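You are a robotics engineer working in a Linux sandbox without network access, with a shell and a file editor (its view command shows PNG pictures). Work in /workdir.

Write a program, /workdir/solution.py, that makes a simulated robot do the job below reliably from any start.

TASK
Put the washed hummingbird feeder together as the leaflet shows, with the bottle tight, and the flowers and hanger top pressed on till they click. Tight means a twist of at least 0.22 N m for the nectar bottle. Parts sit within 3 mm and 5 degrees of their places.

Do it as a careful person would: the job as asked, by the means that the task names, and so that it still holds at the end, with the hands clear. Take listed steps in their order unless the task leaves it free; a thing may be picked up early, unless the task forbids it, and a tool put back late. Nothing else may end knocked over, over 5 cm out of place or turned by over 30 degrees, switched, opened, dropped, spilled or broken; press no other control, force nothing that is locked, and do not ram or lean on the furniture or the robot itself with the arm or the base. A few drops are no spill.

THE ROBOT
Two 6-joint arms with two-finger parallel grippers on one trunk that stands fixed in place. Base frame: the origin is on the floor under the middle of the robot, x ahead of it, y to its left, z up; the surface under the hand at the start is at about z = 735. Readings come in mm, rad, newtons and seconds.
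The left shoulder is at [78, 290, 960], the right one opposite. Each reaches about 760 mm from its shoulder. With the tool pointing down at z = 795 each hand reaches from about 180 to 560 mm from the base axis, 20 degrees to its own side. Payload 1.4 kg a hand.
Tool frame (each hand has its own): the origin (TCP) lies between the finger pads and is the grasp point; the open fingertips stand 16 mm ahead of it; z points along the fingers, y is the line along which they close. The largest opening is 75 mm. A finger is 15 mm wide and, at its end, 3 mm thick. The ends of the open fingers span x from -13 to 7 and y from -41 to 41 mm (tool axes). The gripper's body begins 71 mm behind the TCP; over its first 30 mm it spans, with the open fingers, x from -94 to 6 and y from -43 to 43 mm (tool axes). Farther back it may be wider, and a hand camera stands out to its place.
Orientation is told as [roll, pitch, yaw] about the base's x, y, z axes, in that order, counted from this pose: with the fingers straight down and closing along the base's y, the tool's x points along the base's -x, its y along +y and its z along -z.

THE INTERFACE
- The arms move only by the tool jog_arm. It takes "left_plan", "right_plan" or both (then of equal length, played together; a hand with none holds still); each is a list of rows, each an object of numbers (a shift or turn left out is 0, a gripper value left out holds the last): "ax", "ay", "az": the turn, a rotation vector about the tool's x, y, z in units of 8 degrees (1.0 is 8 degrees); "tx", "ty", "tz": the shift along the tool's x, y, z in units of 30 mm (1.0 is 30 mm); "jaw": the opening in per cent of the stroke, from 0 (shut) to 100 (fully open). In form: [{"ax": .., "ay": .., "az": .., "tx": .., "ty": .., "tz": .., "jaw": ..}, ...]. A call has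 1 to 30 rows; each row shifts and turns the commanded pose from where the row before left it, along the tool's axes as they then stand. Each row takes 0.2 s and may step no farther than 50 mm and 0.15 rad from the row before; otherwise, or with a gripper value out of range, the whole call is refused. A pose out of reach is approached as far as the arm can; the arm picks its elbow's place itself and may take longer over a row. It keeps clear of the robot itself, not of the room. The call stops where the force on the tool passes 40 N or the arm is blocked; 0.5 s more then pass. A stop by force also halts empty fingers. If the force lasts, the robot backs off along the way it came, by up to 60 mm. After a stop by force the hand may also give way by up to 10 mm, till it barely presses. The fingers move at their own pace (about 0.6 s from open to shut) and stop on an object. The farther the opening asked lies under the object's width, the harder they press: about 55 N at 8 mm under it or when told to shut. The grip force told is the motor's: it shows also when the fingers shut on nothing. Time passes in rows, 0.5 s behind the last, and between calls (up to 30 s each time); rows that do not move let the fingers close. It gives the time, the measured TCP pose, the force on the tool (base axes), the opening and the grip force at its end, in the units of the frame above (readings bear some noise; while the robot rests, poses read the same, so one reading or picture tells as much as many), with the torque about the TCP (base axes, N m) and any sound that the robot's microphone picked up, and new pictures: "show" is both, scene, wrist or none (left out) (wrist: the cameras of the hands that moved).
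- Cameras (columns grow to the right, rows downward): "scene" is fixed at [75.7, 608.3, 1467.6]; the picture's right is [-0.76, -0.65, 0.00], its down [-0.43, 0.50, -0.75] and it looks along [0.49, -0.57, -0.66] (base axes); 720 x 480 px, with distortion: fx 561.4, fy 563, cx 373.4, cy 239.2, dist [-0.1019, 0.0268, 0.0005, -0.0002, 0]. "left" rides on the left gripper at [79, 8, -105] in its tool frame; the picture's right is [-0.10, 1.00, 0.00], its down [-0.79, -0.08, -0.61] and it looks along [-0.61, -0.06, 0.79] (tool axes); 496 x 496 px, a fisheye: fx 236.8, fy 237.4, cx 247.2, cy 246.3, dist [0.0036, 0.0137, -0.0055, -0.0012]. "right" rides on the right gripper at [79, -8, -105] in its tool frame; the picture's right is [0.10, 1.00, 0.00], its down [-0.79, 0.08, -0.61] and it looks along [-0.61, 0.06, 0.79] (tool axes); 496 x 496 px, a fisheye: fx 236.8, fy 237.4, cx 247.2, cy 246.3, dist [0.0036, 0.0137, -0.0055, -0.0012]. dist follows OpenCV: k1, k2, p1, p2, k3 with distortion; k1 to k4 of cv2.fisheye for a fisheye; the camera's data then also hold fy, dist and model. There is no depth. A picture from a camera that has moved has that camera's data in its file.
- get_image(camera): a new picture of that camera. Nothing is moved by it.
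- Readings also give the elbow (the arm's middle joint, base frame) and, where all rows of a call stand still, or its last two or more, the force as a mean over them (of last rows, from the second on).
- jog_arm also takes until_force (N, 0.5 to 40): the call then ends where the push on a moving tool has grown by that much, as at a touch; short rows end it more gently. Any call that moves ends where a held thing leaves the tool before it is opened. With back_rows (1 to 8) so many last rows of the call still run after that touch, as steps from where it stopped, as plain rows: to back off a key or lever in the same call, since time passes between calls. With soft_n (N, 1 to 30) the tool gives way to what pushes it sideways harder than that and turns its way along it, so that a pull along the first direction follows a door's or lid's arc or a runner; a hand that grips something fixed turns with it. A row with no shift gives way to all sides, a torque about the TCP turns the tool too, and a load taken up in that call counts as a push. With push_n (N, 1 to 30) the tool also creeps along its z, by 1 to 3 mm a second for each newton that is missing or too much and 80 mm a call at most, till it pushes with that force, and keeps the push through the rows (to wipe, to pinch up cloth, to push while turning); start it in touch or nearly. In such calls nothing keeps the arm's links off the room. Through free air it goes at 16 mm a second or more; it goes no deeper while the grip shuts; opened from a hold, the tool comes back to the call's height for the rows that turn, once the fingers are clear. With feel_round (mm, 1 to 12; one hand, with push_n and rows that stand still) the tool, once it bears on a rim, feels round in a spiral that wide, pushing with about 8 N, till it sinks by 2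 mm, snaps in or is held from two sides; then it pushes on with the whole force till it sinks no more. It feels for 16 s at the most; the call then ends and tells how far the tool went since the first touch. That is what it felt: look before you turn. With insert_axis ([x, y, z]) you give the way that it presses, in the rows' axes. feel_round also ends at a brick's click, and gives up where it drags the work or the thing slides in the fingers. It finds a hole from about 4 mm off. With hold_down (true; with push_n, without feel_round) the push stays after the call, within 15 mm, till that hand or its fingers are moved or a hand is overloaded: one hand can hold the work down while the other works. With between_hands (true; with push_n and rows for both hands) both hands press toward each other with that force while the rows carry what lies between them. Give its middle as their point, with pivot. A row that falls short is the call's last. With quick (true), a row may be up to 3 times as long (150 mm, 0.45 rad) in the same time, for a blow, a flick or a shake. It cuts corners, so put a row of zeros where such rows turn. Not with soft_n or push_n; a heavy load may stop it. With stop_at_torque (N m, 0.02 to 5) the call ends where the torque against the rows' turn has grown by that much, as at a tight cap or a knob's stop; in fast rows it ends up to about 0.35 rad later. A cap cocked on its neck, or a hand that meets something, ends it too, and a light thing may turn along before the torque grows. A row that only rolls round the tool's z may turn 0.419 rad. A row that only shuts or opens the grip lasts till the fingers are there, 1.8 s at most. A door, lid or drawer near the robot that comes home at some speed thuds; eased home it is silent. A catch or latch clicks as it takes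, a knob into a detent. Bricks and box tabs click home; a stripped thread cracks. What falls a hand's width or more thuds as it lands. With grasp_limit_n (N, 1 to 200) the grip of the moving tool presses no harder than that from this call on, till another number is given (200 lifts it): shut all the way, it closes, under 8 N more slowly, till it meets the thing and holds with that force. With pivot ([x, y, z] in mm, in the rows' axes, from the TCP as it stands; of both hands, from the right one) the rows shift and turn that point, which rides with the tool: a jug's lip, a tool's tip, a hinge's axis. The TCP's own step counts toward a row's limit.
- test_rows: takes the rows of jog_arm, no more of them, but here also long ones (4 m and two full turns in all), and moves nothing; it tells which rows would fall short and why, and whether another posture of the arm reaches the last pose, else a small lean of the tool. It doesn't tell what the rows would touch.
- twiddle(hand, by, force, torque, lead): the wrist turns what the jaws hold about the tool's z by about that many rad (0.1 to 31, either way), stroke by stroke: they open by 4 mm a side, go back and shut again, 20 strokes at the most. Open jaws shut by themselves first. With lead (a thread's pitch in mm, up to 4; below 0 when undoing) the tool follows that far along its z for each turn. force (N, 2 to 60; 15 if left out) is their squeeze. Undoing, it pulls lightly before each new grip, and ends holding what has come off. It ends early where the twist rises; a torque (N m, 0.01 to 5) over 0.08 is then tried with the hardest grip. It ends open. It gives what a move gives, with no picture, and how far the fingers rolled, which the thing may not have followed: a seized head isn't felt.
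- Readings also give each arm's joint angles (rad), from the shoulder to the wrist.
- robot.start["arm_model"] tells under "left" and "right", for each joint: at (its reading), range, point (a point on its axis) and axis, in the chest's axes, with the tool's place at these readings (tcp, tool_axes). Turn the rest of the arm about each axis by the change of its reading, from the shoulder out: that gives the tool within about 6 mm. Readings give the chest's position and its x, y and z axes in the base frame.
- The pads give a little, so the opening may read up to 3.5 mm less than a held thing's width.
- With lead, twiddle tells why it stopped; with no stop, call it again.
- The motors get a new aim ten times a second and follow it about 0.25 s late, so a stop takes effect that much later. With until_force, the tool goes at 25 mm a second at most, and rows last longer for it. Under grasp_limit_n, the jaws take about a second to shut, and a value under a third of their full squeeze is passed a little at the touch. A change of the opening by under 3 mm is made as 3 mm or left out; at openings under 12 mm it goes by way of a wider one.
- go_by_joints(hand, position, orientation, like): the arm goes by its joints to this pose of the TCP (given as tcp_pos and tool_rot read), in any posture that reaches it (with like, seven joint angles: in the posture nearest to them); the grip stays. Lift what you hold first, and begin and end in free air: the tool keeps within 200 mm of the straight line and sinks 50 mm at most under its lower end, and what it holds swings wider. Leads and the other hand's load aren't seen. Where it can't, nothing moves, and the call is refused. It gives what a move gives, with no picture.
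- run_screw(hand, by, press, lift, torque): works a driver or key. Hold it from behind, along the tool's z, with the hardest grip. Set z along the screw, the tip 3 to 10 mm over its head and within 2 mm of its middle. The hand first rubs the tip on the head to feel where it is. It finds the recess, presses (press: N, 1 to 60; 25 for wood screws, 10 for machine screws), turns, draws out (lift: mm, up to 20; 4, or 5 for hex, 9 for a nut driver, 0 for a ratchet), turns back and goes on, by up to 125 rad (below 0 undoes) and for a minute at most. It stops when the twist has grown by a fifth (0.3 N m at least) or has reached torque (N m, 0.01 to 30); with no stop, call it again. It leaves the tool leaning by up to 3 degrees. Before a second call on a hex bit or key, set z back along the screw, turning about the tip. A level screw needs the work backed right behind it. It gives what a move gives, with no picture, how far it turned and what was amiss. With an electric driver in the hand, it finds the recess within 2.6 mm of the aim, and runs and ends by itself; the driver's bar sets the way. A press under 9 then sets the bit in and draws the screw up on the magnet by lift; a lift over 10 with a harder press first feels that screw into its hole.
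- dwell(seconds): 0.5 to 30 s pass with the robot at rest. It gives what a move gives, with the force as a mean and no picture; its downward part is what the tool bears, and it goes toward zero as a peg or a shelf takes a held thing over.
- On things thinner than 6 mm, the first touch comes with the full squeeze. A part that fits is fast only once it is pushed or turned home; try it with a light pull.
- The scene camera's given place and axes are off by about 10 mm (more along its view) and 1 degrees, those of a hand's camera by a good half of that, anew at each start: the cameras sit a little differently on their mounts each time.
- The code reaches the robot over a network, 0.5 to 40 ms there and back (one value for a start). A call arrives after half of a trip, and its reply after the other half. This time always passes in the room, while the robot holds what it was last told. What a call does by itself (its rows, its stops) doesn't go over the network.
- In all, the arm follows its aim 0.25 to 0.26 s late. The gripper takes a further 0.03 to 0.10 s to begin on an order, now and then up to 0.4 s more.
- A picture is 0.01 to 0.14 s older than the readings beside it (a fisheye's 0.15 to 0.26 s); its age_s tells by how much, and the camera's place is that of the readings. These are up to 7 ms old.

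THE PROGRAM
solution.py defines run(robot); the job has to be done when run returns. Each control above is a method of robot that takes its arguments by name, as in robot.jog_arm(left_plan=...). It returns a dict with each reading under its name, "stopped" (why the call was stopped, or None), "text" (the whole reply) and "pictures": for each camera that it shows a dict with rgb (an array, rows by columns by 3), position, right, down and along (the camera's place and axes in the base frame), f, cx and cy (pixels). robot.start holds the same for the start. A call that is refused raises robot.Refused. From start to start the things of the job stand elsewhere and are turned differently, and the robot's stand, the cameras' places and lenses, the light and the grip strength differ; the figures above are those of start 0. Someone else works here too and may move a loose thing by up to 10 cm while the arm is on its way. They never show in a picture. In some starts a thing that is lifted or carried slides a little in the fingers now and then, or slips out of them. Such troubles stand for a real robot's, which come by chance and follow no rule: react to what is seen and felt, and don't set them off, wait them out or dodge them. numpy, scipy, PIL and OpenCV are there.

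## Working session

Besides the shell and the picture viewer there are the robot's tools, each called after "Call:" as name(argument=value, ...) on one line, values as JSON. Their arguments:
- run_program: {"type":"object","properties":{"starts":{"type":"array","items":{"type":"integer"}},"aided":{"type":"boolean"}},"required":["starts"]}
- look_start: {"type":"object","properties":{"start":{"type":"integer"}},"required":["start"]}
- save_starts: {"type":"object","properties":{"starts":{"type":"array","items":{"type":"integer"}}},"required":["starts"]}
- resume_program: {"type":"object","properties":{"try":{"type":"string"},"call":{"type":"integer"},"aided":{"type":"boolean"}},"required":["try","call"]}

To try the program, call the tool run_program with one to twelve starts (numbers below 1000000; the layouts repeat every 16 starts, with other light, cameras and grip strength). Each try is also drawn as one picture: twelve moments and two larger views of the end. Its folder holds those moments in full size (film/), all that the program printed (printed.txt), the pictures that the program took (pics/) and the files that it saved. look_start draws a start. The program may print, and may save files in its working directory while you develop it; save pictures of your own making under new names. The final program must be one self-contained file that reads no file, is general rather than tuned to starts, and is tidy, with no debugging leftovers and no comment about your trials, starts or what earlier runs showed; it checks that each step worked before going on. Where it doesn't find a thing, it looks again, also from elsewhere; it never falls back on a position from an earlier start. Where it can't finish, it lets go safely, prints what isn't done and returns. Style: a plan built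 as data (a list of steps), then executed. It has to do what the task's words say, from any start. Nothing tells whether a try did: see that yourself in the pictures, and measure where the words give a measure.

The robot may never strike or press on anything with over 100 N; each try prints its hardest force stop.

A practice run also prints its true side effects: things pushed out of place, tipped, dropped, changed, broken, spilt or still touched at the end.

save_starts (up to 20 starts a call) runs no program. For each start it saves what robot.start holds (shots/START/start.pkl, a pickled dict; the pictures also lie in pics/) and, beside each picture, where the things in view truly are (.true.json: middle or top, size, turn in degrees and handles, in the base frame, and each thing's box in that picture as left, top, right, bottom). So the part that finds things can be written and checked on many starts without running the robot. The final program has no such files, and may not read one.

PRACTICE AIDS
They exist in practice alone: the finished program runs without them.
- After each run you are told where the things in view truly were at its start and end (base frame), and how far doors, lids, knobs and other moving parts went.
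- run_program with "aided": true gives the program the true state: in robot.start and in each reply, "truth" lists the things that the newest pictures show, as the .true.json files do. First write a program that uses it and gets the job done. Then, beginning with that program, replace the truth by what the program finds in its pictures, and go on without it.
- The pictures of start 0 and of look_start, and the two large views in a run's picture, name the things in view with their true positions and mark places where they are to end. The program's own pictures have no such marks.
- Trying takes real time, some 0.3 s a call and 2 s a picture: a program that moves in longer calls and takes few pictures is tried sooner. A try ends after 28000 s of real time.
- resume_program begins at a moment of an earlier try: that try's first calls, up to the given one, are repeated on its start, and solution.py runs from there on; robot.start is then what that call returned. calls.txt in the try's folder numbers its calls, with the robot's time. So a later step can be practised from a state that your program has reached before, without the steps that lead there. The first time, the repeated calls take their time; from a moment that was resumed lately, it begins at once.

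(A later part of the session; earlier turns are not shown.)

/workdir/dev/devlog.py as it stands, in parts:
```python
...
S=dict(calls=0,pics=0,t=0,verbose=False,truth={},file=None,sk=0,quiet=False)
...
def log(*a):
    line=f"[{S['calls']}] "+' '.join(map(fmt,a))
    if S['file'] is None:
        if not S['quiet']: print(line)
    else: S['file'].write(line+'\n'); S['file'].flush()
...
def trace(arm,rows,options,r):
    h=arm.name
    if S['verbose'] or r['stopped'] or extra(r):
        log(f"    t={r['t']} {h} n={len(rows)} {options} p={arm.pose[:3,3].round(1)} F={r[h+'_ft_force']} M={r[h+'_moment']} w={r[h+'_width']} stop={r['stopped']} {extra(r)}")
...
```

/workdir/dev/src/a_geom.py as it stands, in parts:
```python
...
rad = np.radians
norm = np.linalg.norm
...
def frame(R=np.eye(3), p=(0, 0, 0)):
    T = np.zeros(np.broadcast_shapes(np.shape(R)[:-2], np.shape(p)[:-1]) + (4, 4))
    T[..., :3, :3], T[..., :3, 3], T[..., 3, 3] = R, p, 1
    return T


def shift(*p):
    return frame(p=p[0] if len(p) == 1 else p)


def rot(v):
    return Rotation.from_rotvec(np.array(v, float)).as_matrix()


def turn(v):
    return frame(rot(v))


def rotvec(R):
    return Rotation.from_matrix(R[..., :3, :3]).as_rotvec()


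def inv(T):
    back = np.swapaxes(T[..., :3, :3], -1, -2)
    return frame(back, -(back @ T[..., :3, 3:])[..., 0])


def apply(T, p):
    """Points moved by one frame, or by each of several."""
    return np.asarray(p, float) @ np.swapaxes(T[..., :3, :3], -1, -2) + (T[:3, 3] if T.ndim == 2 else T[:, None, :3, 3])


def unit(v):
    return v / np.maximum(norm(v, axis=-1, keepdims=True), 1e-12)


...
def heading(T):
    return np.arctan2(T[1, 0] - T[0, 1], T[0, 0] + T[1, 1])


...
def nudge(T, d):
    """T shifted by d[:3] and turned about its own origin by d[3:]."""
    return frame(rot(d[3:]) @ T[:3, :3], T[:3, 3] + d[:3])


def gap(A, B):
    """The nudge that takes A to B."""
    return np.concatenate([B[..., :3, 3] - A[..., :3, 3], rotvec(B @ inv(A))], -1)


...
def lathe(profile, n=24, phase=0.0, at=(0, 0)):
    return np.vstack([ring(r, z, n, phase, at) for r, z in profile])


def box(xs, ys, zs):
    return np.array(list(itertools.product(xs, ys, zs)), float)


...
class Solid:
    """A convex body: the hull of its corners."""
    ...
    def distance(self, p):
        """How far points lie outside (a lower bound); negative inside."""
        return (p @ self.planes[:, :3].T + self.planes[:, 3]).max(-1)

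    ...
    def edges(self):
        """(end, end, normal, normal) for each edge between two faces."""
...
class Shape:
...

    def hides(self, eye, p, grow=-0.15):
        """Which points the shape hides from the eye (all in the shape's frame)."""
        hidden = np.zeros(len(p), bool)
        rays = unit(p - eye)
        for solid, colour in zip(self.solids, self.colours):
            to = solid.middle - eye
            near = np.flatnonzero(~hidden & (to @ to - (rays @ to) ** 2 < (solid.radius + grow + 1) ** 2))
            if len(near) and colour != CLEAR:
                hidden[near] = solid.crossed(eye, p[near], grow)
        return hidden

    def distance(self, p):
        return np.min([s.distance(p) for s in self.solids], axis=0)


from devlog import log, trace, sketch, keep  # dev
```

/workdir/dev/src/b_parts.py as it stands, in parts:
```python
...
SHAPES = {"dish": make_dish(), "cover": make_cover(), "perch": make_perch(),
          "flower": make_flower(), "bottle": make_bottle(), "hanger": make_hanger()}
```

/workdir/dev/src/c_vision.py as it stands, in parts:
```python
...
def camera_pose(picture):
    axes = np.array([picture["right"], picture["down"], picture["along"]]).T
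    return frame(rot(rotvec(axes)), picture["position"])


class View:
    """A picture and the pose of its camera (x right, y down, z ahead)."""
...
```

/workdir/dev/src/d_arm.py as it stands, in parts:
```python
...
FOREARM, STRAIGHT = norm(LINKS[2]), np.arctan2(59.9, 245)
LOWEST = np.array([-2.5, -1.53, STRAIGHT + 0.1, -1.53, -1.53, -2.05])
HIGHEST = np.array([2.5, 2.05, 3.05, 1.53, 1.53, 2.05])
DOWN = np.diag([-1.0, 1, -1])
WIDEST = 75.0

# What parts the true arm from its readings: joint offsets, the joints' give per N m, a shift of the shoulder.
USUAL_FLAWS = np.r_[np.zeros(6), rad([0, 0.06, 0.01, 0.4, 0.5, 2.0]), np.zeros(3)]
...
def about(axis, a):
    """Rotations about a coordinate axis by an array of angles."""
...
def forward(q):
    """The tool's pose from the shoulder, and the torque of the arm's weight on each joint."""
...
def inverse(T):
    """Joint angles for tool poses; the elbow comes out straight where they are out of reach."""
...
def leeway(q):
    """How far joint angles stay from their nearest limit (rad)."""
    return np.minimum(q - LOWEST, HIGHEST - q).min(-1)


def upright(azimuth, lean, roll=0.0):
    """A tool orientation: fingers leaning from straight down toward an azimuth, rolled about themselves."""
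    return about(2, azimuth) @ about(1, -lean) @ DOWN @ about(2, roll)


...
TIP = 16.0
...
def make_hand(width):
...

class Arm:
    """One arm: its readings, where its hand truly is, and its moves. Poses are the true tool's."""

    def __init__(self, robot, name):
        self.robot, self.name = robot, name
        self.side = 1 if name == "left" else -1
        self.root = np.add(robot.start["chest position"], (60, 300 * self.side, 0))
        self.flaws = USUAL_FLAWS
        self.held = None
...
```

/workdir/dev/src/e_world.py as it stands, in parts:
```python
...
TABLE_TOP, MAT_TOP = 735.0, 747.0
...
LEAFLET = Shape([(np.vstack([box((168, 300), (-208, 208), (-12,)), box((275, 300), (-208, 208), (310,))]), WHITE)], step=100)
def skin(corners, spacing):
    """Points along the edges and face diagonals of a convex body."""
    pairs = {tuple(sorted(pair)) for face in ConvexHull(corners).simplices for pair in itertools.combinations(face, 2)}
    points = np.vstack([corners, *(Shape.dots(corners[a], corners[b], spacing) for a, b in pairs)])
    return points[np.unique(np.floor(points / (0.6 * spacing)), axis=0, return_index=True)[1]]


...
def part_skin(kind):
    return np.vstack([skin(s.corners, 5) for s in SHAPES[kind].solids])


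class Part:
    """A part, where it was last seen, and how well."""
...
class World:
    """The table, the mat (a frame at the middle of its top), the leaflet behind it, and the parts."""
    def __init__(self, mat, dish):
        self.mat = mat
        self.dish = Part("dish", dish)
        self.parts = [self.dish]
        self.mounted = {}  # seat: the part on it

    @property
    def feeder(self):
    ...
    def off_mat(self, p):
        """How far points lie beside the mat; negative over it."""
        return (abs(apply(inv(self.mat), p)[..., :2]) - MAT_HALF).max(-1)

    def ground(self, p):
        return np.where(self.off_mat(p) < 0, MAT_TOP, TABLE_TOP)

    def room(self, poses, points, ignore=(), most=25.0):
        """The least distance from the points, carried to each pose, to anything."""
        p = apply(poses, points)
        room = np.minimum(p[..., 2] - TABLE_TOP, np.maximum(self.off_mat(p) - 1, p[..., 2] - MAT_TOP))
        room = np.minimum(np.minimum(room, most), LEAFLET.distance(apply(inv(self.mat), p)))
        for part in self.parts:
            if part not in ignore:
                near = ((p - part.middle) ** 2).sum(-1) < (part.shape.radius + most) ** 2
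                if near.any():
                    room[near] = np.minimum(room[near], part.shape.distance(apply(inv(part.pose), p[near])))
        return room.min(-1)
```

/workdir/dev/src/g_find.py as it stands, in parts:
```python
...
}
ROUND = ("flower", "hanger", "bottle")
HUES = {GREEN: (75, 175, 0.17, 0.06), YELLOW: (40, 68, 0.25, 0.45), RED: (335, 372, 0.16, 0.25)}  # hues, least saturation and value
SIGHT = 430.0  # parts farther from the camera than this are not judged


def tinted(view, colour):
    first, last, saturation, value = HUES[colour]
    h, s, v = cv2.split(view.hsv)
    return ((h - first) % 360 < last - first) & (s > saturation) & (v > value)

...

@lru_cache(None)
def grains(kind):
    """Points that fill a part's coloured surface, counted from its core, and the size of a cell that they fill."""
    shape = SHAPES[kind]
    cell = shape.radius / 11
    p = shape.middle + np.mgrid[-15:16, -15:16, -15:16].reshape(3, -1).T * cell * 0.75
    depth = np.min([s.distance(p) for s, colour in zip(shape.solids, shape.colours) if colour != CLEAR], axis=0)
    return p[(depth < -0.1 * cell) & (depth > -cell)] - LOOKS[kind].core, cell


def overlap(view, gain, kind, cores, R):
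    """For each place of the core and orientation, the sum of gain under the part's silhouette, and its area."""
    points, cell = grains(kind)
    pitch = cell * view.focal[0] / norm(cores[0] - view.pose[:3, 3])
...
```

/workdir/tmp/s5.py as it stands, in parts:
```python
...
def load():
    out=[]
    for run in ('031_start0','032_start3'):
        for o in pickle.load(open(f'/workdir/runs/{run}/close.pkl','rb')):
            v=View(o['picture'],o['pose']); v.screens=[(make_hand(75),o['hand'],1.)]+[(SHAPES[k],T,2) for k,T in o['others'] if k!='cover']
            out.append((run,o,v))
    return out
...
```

```bash
cd /workdir
python - <<'E'
p='/workdir/dev/src/d_arm.py'; s=open(p).read()
a=s.index('class Arm:')
s=s[:a]+'''class Mishap(Exception):
    """Something did not go as it should; the step is taken up again from what is then seen."""


class Arm:
    """One arm: its readings, where its hand truly is, and its moves. Poses are the true tool's."""

    def __init__(self, robot, name):
        self.robot, self.name = robot, name
        self.side = 1 if name == "left" else -1
        self.root = np.add(robot.start["chest position"], (60, 300 * self.side, 0))
        self.flaws = USUAL_FLAWS
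        self.white = np.full(3, 180.0)  # the colour of the grey mat in this hand's camera
        self.held = self.in_hand = None  # the part in the fingers, and its pose in the tool's frame
        self.read(robot.start)
        self.aim = self.q  # the joint angles last commanded
        self.mount = inv(shift(self.root) @ forward(self.q)[0]) @ camera_pose(robot.start["pictures"][name])

    def read(self, reply):
        R = Rotation.from_euler("xyz", reply[self.name + "_tool_rot"]).as_matrix() @ DOWN
        self.q = inverse(frame(R, reply[self.name + "_tcp_pos"] - self.root))
        self.width = reply[self.name + "_width"]
        self.force, self.moment = np.array(reply[self.name + "_ft_force"]), np.array(reply[self.name + "_moment"])
        self.heard = reply.get("heard") or ""

    def tool(self, q, flaws=None):
        flaws = self.flaws if flaws is None else flaws
        return shift(self.root + flaws[12:]) @ forward(q + flaws[:6] + flaws[6:12] * forward(q)[1])[0]

    def joints(self, T):
        """The readings at which the tool truly has these poses; past a limit where it cannot."""
        true = inverse(shift(-self.root - self.flaws[12:]) @ T)
        q = true - self.flaws[:6] - self.flaws[6:12] * forward(true)[1]
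        q[..., 2] = np.where(true[..., 2] < LOWEST[2], STRAIGHT, q[..., 2])
        return q

    @property
    def pose(self):
        return self.tool(self.q)

    def jog(self, rows, **options):
        try:
            reply = self.robot.jog_arm(**{self.name + "_plan": rows}, **options)
        except self.robot.Refused as why:
            raise Mishap(f"a move was refused ({why})") from why
        self.read(reply)
        trace(self, rows, options, reply)  # dev
        if reply["stopped"]:
            self.aim = self.q
            raise Mishap(f"the {self.name} arm stopped ({reply['stopped']})")
        return reply

    def command(self, aims):
        """Commands joint angles, one row each."""
        for first in range(0, len(aims), 30):
            some = np.clip(aims[first:first + 30], LOWEST - 0.03, HIGHEST + 0.03)
            poses = forward(np.vstack([self.aim, some]))[0]
            self.jog([row(step) for step in inv(poses[:-1]) @ poses[1:]])
            self.aim = some[-1]

    def follow(self, path):
        """Moves through joint angles, the command staying as far ahead of the readings as it is."""
        self.command(path + self.aim - self.q)

    def travel(self, path):
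        """Moves through joint angles, the command's lead fading on the way."""
        self.command(path + np.linspace(self.aim - self.q, 0, len(path) + 1)[1:])

    def glide(self, goal, pace=10.0):
        """Moves in a straight line, pace millimetres a row."""
        path = self.joints(line(self.pose, goal, pace))
        if leeway(path).min() < -0.03:
            raise Mishap("a place is out of reach")
        self.follow(path)

    def settle(self, goal, within=0.9, tries=6):
        """Corrects for the joints' friction until the tool rests at the goal."""
        for _ in range(tries):
            miss = gap(self.pose, goal)
            if norm(miss * [1, 1, 1, 30, 30, 30]) < within:
                break
            self.glide(nudge(self.pose, 0.8 * miss))

    def lead(self, force, point):
        """How far the command must lead the joints for a point of the tool to press with a force."""
        motion = gap(self.pose, self.tool(self.q + 1e-5 * np.eye(6))) / 1e-5
        return motion @ np.r_[force, np.cross(point - self.pose[:3, 3], force)] / STIFFNESS

    def jaws(self, width):
        self.jog([{"jaw": float(np.clip(100 * width / WIDEST, 0, 100))}, {}, {}])

    def look(self):
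        picture = self.jog([{}, {}], show="wrist")["pictures"][self.name]
        view = View(picture, self.pose @ self.mount, self.white)
        view.screens.append((make_hand(round(self.width)), self.pose, 1.0))
        keep_view(self, picture, view)  # dev
        return view


def row(step):
    turned, shifted = np.degrees(rotvec(step)) / 8, step[:3, 3] / 30
    return dict(zip(("ax", "ay", "az", "tx", "ty", "tz"), map(float, (*turned, *shifted))))


def line(start, goal, pace):
    whole = gap(start, goal)
    n = int(max(norm(whole[:3]) / pace, norm(whole[3:]) / (0.006 * pace))) + 1
    return np.array([nudge(start, whole * k / n) for k in range(1, n + 1)])


def sweep(a, b, pace=30.0):
    """Joint angles from a to b, in steps of at most pace millimetres."""
    for n in itertools.count(1):
        path = np.linspace(a, b, n + 1)
        T = forward(path)[0]
        steps = inv(T[:-1]) @ T[1:]
        if norm(steps[:, :3, 3], axis=1).max() < pace and norm(rotvec(steps), axis=1).max() < 0.004 * pace:
            return path[1:]
'''
s=s.replace('''WIDEST = 75.0
''','''STIFFNESS = np.array([80, 80, 80, 10, 10, 10]) * 1000.0  # N mm a radian
WIDEST = 75.0
''')
open(p,'w').write(s)
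p='/workdir/dev/src/a_geom.py'; s=open(p).read()
s=s.replace('import log, trace, sketch, keep','import log, trace, sketch, keep, keep_view')
s=s.replace('''    def hides(self''','''    @classmethod
    def joined(cls, placed):
        """One shape out of (shape, pose) pairs."""
        whole = cls.__new__(cls)
        whole.solids = [Solid(apply(pose, solid.corners)) for shape, pose in placed for solid in shape.solids]
        whole.colours = [colour for shape, _ in placed for colour in shape.colours]
        whole.edges = np.concatenate([shape.edges for shape, _ in placed])
        poses = np.concatenate([[pose] * len(shape.edges) for shape, pose in placed])
        for field in ("p", "along", "n1", "n2"):
            whole.edges[field] = np.einsum("nij,nj->ni", poses[:, :3, :3], whole.edges[field])
        whole.edges["p"] += poses[:, :3, 3]
        return whole

    def hides(self''')
open(p,'w').write(s)
p='/workdir/dev/devlog.py'; s=open(p).read()
s+='''def keep_view(arm,picture,view):
    if S['file'] is not None: pickle.dump(dict(picture=picture,pose=view.pose,white=arm.white,hand=arm.pose,width=arm.width,arm=arm.name,truth=S['truth']),open(f"p{S['calls']:04d}.pkl",'wb'))
'''
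open(p,'w').write(s)
p='/workdir/dev/src/e_world.py'; s=open(p).read()
a=s.index('@lru_cache(None)\ndef hand_skin'); b=s.index('@lru_cache(None)\ndef part_skin')
s=s[:a]+'''@lru_cache(None)
def hand_skin(width):
    fingers = make_hand(width).solids[:-1]
    body = box((-94, 9), (-48, 48), (-100, -62))
    camera = box((64, 94), (-22, 22), (-127, -96))
    boom = box((0, 70), (-12, 12), (-135, -115))
    wrist = lathe([(36, -110), (36, -250)], 6, at=(-44, 0))
    points = [s.corners for s in fingers] + [skin(s.corners, 5 + 1.5 * k) for k, s in enumerate(fingers)]
    points += [body, camera, skin(body, 24), skin(camera, 16), skin(boom, 30), skin(wrist, 45)]
    return np.unique(np.vstack(points).round(2), axis=0)


'''+s[b:]
a=s.index('    def room(self')
s=s[:a]+'''    def room(self, poses, points, ignore=(), most=25.0):
        """The least distance from the points, carried to each pose, to anything."""
        p = apply(poses, points)
        room = np.minimum(p[..., 2] - TABLE_TOP, np.maximum(self.off_mat(p) - 1, p[..., 2] - MAT_TOP)).clip(max=most)
        lowest, highest = p.min((0, 1)) - most, p.max((0, 1)) + most
        for shape, pose in [(LEAFLET, self.mat)] + [(part.shape, part.pose) for part in self.parts if part not in ignore]:
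            corners = apply(pose, shape.corners)
            low, high = corners.min(0), corners.max(0)
            if (low < highest).all() and (high > lowest).all():
                near = np.nonzero((p[..., 2] < high[2] + most) & (p[..., 0] > low[0] - most))
                inside = ((p[near] > low - most) & (p[near] < high + most)).all(1)
                near = tuple(index[inside] for index in near)
                room[near] = np.minimum(room[near], shape.distance(apply(inv(pose), p[near])))
        return room.min(-1)
'''
s=s.replace('''        self.mounted = {}  # seat: the part on it
''','''        self.mounted = {}  # seat: the part on it
        self.site = dish  # where the feeder is put together
''')
open(p,'w').write(s)
E
cat > dev/src/f_plan.py <<'E'
from g_find import *  # dev
# ---------------------------------------------------------------------------
# Choosing grips and ways
# ---------------------------------------------------------------------------

# Where a part can be pinched: height of the middle, width, closing axes (None: any level one),
# how far the fingertips may pass the middle, and the cost of that pinch.
Pinch = namedtuple("Pinch", "height width axes depths cost")
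PINCHES = {
    "dish": [Pinch(42, 21.8, None, (10, 14), 0), Pinch(48, 21.8, None, (2, 4), 3)],
    "perch": [Pinch(8.5, 15.9, [Y], (2, 3.5, 5), 0), Pinch(10.5, 15.9, [X], (1.5, 3), 1.5), Pinch(7.5, 15, [Z], (2, 5), 1)],
    "cover": [Pinch(17, 38, None, (1, 2.5, 4), 0)],
    "flower": [Pinch(14, 28.3, None, (3, 5, 7), 0), Pinch(5, 18, None, (1.5, 3, 4.5), 0.5)],
    "bottle": [Pinch(98, 55, None, (10, 16), 0), Pinch(72, 55, None, (10, 16), 0.3)],
    "hanger": [Pinch(4.5, 55, None, (0, 1, 2.5), 0)],
}
# How a part can be let go on flat ground: axis and angle of its tilt, the tilt that it falls to, the cost.
DROPS = {
    "perch": [(Y, 0, 0, 0), (Y, -20, 0, 1), (Y, 20, 0, 1), (X, -20, 0, 1), (X, 20, 0, 1), (Y, -90, -90, 1), (Y, -110, -90, 2)],
    "cover": [(Y, 0, 0, 0)],
    "flower": [(Y, 0, 0, 0), (Y, 65, 65, 0.5), (Y, 90, 65, 1), (Y, 98, 65, 1.5), (Y, 105, 65, 3)],
    "bottle": [(Y, 0, 0, 1), (Y, 90, 90, 1)],
    "hanger": [(Y, 0, 0, 0), (Y, 30, 0, 1), (Y, 55, 0, 2)],
}
Grips = namedtuple("Grips", "poses widths costs")
Leg = namedtuple("Leg", "cost arm pick put width goal")  # tool poses; goal is None where the part is set down on the way
SLACK = 14  # how much wider than a part the fingers open
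LIFT = 30.0
REGRIP = 3.0  # the cost of setting a part down on the way
SITE_RADIUS = 128.0


@lru_cache(None)
def grips(kind):
    """Tool poses in the part's frame, but for those that its symmetry repeats."""
    rows = []
    for pinch in PINCHES[kind]:
        axes = about(2, rad(np.arange(0, 360 / FOLD[kind], 15))) @ Y if pinch.axes is None else np.r_[pinch.axes, np.negative(pinch.axes)]
        for y, depth in itertools.product(axes, pinch.depths):
            z = -Z if abs(y[2]) < 0.5 else X
            R = np.c_[np.cross(y, z), y, z] @ about(1, rad(np.arange(0, 360, 5)))
            poses = frame(R, Z * pinch.height - R @ [1 - 0.5 * depth, 0, TIP - depth])
            room = SHAPES[kind].distance(apply(poses, hand_skin(int(pinch.width) + 5))).min(1)
            cost = pinch.cost + 0.6 * (1 - depth / max(pinch.depths))
            rows += [(T, pinch.width, cost) for T in poses[room > 1]]
    return Grips(*map(np.array, zip(*rows)))


def spins(kind, pose):
    """The poses that look like this one; for a round part, one of them has its y axis level."""
    first = np.arctan2(pose[2, 1], pose[2, 0]) if kind in ROUND else 0
    return pose @ frame(about(2, first + 2 * np.pi * np.arange(FOLD[kind]) / FOLD[kind]))


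def strain(arm, poses):
    """What it costs the arm to be near its limits; infinite beyond them."""
    q = arm.joints(poses)
    free = leeway(q)
    cost = 12 * np.maximum(0.3 - free, 0) + 3 * np.maximum(1.0 - q[..., 2], 0) ** 2 + 0.3 * q[..., 4] ** 2 + 0.05 * q[..., 5] ** 2
    return np.where(free > 0.03, cost, np.inf)


def backed(poses, by=LIFT):
    """Where a hand comes from to reach these poses."""
    return shift(by * unit(Z - poses[..., :3, 2])) @ poses


def effort(world, arm, kind, poses, ignore, hover=None):
    """What it costs to have the hand on a part, for each of its poses and each grip.

    With hover, the hand comes straight down from that height."""
    options = grips(kind)
    cost = np.full((len(poses), len(options.poses)), np.inf)
    heights = np.einsum("ni,gij->ngj", poses[:, 2], options.poses)
    lowest = (heights[..., :3] @ np.array([[0, 90, -90, 0, 0], [0, 0, 0, 45, -45], [TIP, -96, -62, -62, -62]])).min(-1) + heights[..., 3]
    n, g = np.nonzero(lowest > TABLE_TOP)
    tools = poses[n] @ options.poses[g]
    total = strain(arm, tools) + 0.3 * strain(arm, backed(tools) if hover is None else shift(Z * hover) @ tools)
    for back, slack, weight in ((0, SLACK, 1), (0, 3, 0), (12, SLACK, 0)):
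        for width in np.unique(options.widths):
            index = np.flatnonzero((total < np.inf) & (options.widths[g] == width))
            for some in np.array_split(index, len(index) // 300 + 1) if len(index) else []:
                room = world.room(backed(tools[some], back), hand_skin(int(width + slack)), ignore, most=12)
                total[some] += np.where(room > 1.2, weight * (0.3 * np.maximum(4 - room, 0) + 0.04 * (12 - room)), np.inf)
    cost[n, g] = total
    return cost


def free_spots(world, part):
    """Places to set a part down: between the arms, and near and far for each of them."""
    p = np.mgrid[300:640:10, -440:441:10, :1].reshape(3, -1).T.astype(float)
    p[:, 2] = world.ground(p)
    room = np.minimum(abs(world.off_mat(p)) + 12, norm(p - world.site[:3, 3], axis=1) - SITE_RADIUS + 25)
    for other in world.parts:
        if other is not part:
            room = np.minimum(room, norm((p - other.middle)[:, :2], axis=1) - other.shape.radius)
    room -= part.shape.radius
    wishes = [(320, 0), (330, 240), (330, -240), (500, 270), (500, -270)]
    costs = [norm(p[:, :2] - wish, axis=1) + 3 * np.maximum(45 - room, 0) + 1e4 * (room < 15) for wish in wishes]
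    return np.unique([p[cost.argmin()] for cost in costs if cost.min() < 1e4], axis=0)


def stops(world, part):
    """Ways to set a part down: its pose when let go, the cost, which rest it comes to, and whether that is the same."""
    kind, rows = part.kind, []
    for spot, (axis, tilt, rest, cost), yaw in itertools.product(free_spots(world, part), DROPS[kind], range(0, 360, 15)):
        for spin in (0, 180) if kind in ROUND and tilt else (0,):
            R = about(2, rad(yaw)) @ rot(axis * rad(tilt)) @ about(2, rad(spin))
            at = np.r_[-(R @ part.shape.middle)[:2], -(part.shape.corners @ R[2]).min()]
            rows.append((frame(R, spot + at), cost, (*spot, rest, yaw * (rest != 0 or kind not in ROUND)), tilt == rest))
    poses, costs, rests, stays = map(np.array, zip(*rows))
    return poses, costs, np.unique(rests, axis=0, return_inverse=True)[1].ravel(), stays


def plan_leg(world, arms, part, goals=(), hover=LIFT, shake=0.0):
    """The first move on the cheapest way of a part to one of the goals; with no goals, to any free spot.

    shake varies the costs, so that another try takes another grip."""
    kind, options = part.kind, grips(part.kind)
    own = options.costs + shake * np.random.default_rng(int(1000 * shake)).random(len(options.costs))
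    sources = spins(kind, part.pose)
    ends = np.array([pose for goal in goals for pose in spins(kind, goal)]).reshape(-1, 4, 4)
    carried = world.feeder if part is world.dish else [part]
    picks = {arm: effort(world, arm, kind, sources, [part]) + own for arm in arms}
    if min(cost.min() for cost in picks.values()) == np.inf:
        return None
    puts = {arm: effort(world, arm, kind, ends, carried, hover) + 0.035 * np.degrees(np.arccos(-options.poses[:, 2, 2])) for arm in arms}

    def cheapest():
        total, arm, g = min(((cost, arm, g) for arm in arms for g, cost in enumerate(picks[arm].min(0) + puts[arm].min(0, initial=np.inf))),
                            key=lambda option: option[0])
        if total < np.inf:
            n = puts[arm][:, g].argmin()
            goal = n // FOLD[kind] if n < len(goals) * FOLD[kind] else None
            return Leg(total, arm, sources[picks[arm][:, g].argmin()] @ options.poses[g], ends[n] @ options.poses[g], options.widths[g], goal)

    leg = cheapest()
    if kind not in DROPS or (leg and leg.cost < 1.5 * REGRIP):
        return leg
    poses, costs, rests, stays = stops(world, part)
    there = {arm: effort(world, arm, kind, poses, [part]) for arm in arms}
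    onward = np.full(rests.max() + 1, np.inf)  # the cost from each rest on
    for _ in range(3):
        for arm in arms:
            finish = np.vstack([puts[arm], there[arm] + (costs + onward[rests])[:, None]]).min(0)
            np.minimum.at(onward, rests[stays], REGRIP + (there[arm][stays] + own + finish).min(1))
    costs = costs + (onward[rests] if len(goals) else 0)
    ends = np.concatenate([ends, poses])
    puts = {arm: np.vstack([puts[arm], there[arm] + costs[:, None]]) for arm in arms}
    return cheapest()


def route(world, arm, goal):
    """Joint angles that take the hand, and what it holds, to the goal clear of everything."""
    start, end = arm.pose, arm.joints(goal)
    points, carried = hand_skin(round(arm.width)), []
    if arm.held:
        carried = world.feeder if arm.held is world.dish else [arm.held]
        points = np.vstack([points, *(apply(arm.in_hand @ inv(arm.held.pose) @ part.pose, part_skin(part.kind)) for part in carried)])
    ends = world.room(np.array([start, goal]), points, carried)
    best, most = None, -np.inf
    for rise, pull in ((0, 0), (30, 0), (30, 20), (70, 10), (70, 50), (130, 30), (130, 90), (190, 120)):
        above = [arm.joints(shift(Z * rise + pull * unit((arm.root - T[:3, 3]) * [1, 1, 0])) @ T) for T in (start, goal)]
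        first, last = (q if leeway(q) > 0.03 and room < 24 else None for q, room in zip(above, ends))
        corners = [q for q in (arm.q, first, last, end) if q is not None]
        path = np.vstack([sweep(a, b, 18 if b is first or a is last else 30) for a, b in zip(corners, corners[1:])])
        poses = arm.tool(np.vstack([(np.vstack([arm.q, path[:-1]]) + path) / 2, path]))
        far = [norm(gap(T, poses) * [1, 1, 1, 100, 100, 100], axis=1) for T in (start, goal)]
        need = np.minimum(np.minimum(ends[0] + 0.25 * far[0], ends[1] + 0.25 * far[1]) - 3, 22)
        spare = (world.room(poses, points, carried) - need).min()
        if spare > most:
            best, most = path, spare
        if spare > 0:
            break
    if most < -12 or leeway(end) < 0:
        raise Mishap("there is no clear way")
    return best


def viewpoints(arm, target, distance):
    """Tool poses from which the camera has the target in the part of its picture that the fingers leave free."""
    grid = np.meshgrid(rad(np.arange(-90, 91, 15)), rad(np.arange(0, 70, 10)), rad(np.arange(-180, 180, 20)))
    R = upright(*(angles.ravel() for angles in grid))
    return frame(R, target - R @ apply(arm.mount, distance * unit(np.array([0, -0.45, 1]))))
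E
python - <<'E'
p='/workdir/dev/src/b_parts.py'; s=open(p).read()
s+='''ROUND = ("flower", "hanger", "bottle")
FOLD = {"dish": 6, "cover": 6, "perch": 1, "flower": 24, "bottle": 24, "hanger": 24}  # like positions in a full turn


def aligned(kind, pose, like):
    """The pose, turned about its axis to the like position that is nearest to another."""
    spin, step = heading(inv(pose) @ like), 2 * np.pi / FOLD[kind]
    return pose @ turn(Z * (spin if kind in ROUND else step * round(spin / step)))
'''
open(p,'w').write(s)
p='/workdir/dev/src/g_find.py'; s=open(p).read()
s=s.replace('ROUND = ("flower", "hanger", "bottle")\n','')
open(p,'w').write(s)
E
cat > tmp/s7.py <<'E'
import sys; sys.path[:0]=['/workdir/dev/src','/workdir/dev']
from f_plan import *
import pickle,dbg,time,devlog
class R: start=pickle.load(open('/workdir/shots/0/start.pkl','rb'))
arms=[Arm(R,h) for h in ('left','right')]
print(len(hand_skin(30)),{k:len(grips(k).poses) for k in SHAPES})
site=shift(480,0,747)@turn(Z*rad(-35))
def seats(kind):
    if kind=='perch': return [site@turn(Z*rad(60*k))@shift(80,0,3) for k in range(6)]
    if kind=='flower': return [site@turn(Z*rad(60*k))@shift(47,0,29) for k in range(6)]
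    return [site@shift(0,0,dict(cover=19,bottle=41,hanger=163)[kind])]
for kind in ('perch','cover','flower','bottle','hanger'):
    w=World(shift(567,0,747),site)
    if kind not in('perch','cover'): w.parts.append(Part('cover',site@shift(0,0,19)))
    for s in seats(kind):
        out=[]
        for a in arms:
            c=effort(w,a,kind,spins(kind,s),[],50 if kind=='cover' else 30)+grips(kind).costs; lean=np.degrees(np.arccos(-grips(kind).poses[:,2,2])); c=c+.035*lean
            n,g=np.unravel_index(c.argmin(),c.shape); out.append(f'{a.name} {c.min():.1f} lean {lean[g]:.0f} n={np.isfinite(c).any(0).sum()}')
        print(kind,s[:2,3],out)
E
time python tmp/s7.py
```

```text
408 {'dish': 508, 'cover': 210, 'perch': 683, 'flower': 273, 'bottle': 231, 'hanger': 216}
perch [545.5 -45.9] ['left inf lean 0 n=0', 'right 4.9 lean 20 n=2']
perch [552.5  33.8] ['left inf lean 0 n=0', 'right inf lean 0 n=0']
perch [487.   79.7] ['left 1.4 lean 25 n=49', 'right inf lean 0 n=0']
perch [414.5  45.9] ['left 1.5 lean 25 n=16', 'right 0.4 lean 0 n=52']
perch [407.5 -33.8] ['left 1.2 lean 20 n=52', 'right 1.5 lean 25 n=16']
perch [473.  -79.7] ['left inf lean 0 n=0', 'right 1.6 lean 25 n=34']
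cover [480.   0.] ['left 0.5 lean 15 n=178', 'right 0.5 lean 15 n=190']
flower [518.5 -27. ] ['left 1.2 lean 25 n=36', 'right 1.0 lean 20 n=68']
flower [522.6  19.9] ['left 1.0 lean 20 n=65', 'right 1.2 lean 25 n=45']
flower [484.1  46.8] ['left 0.4 lean 0 n=77', 'right 1.1 lean 20 n=65']
flower [441.5  27. ] ['left 0.4 lean 0 n=77', 'right 0.4 lean 0 n=80']
flower [437.4 -19.9] ['left 0.4 lean 0 n=80', 'right 0.4 lean 0 n=77']
flower [475.9 -46.8] ['left 1.0 lean 20 n=68', 'right 0.3 lean 0 n=77']
bottle [480.   0.] ['left 0.7 lean 20 n=125', 'right 0.7 lean 20 n=130']
hanger [480.   0.] ['left 0.9 lean 25 n=84', 'right 0.9 lean 25 n=90']
real	0m8.767s
user	0m14.565s
sys	0m0.228s
```

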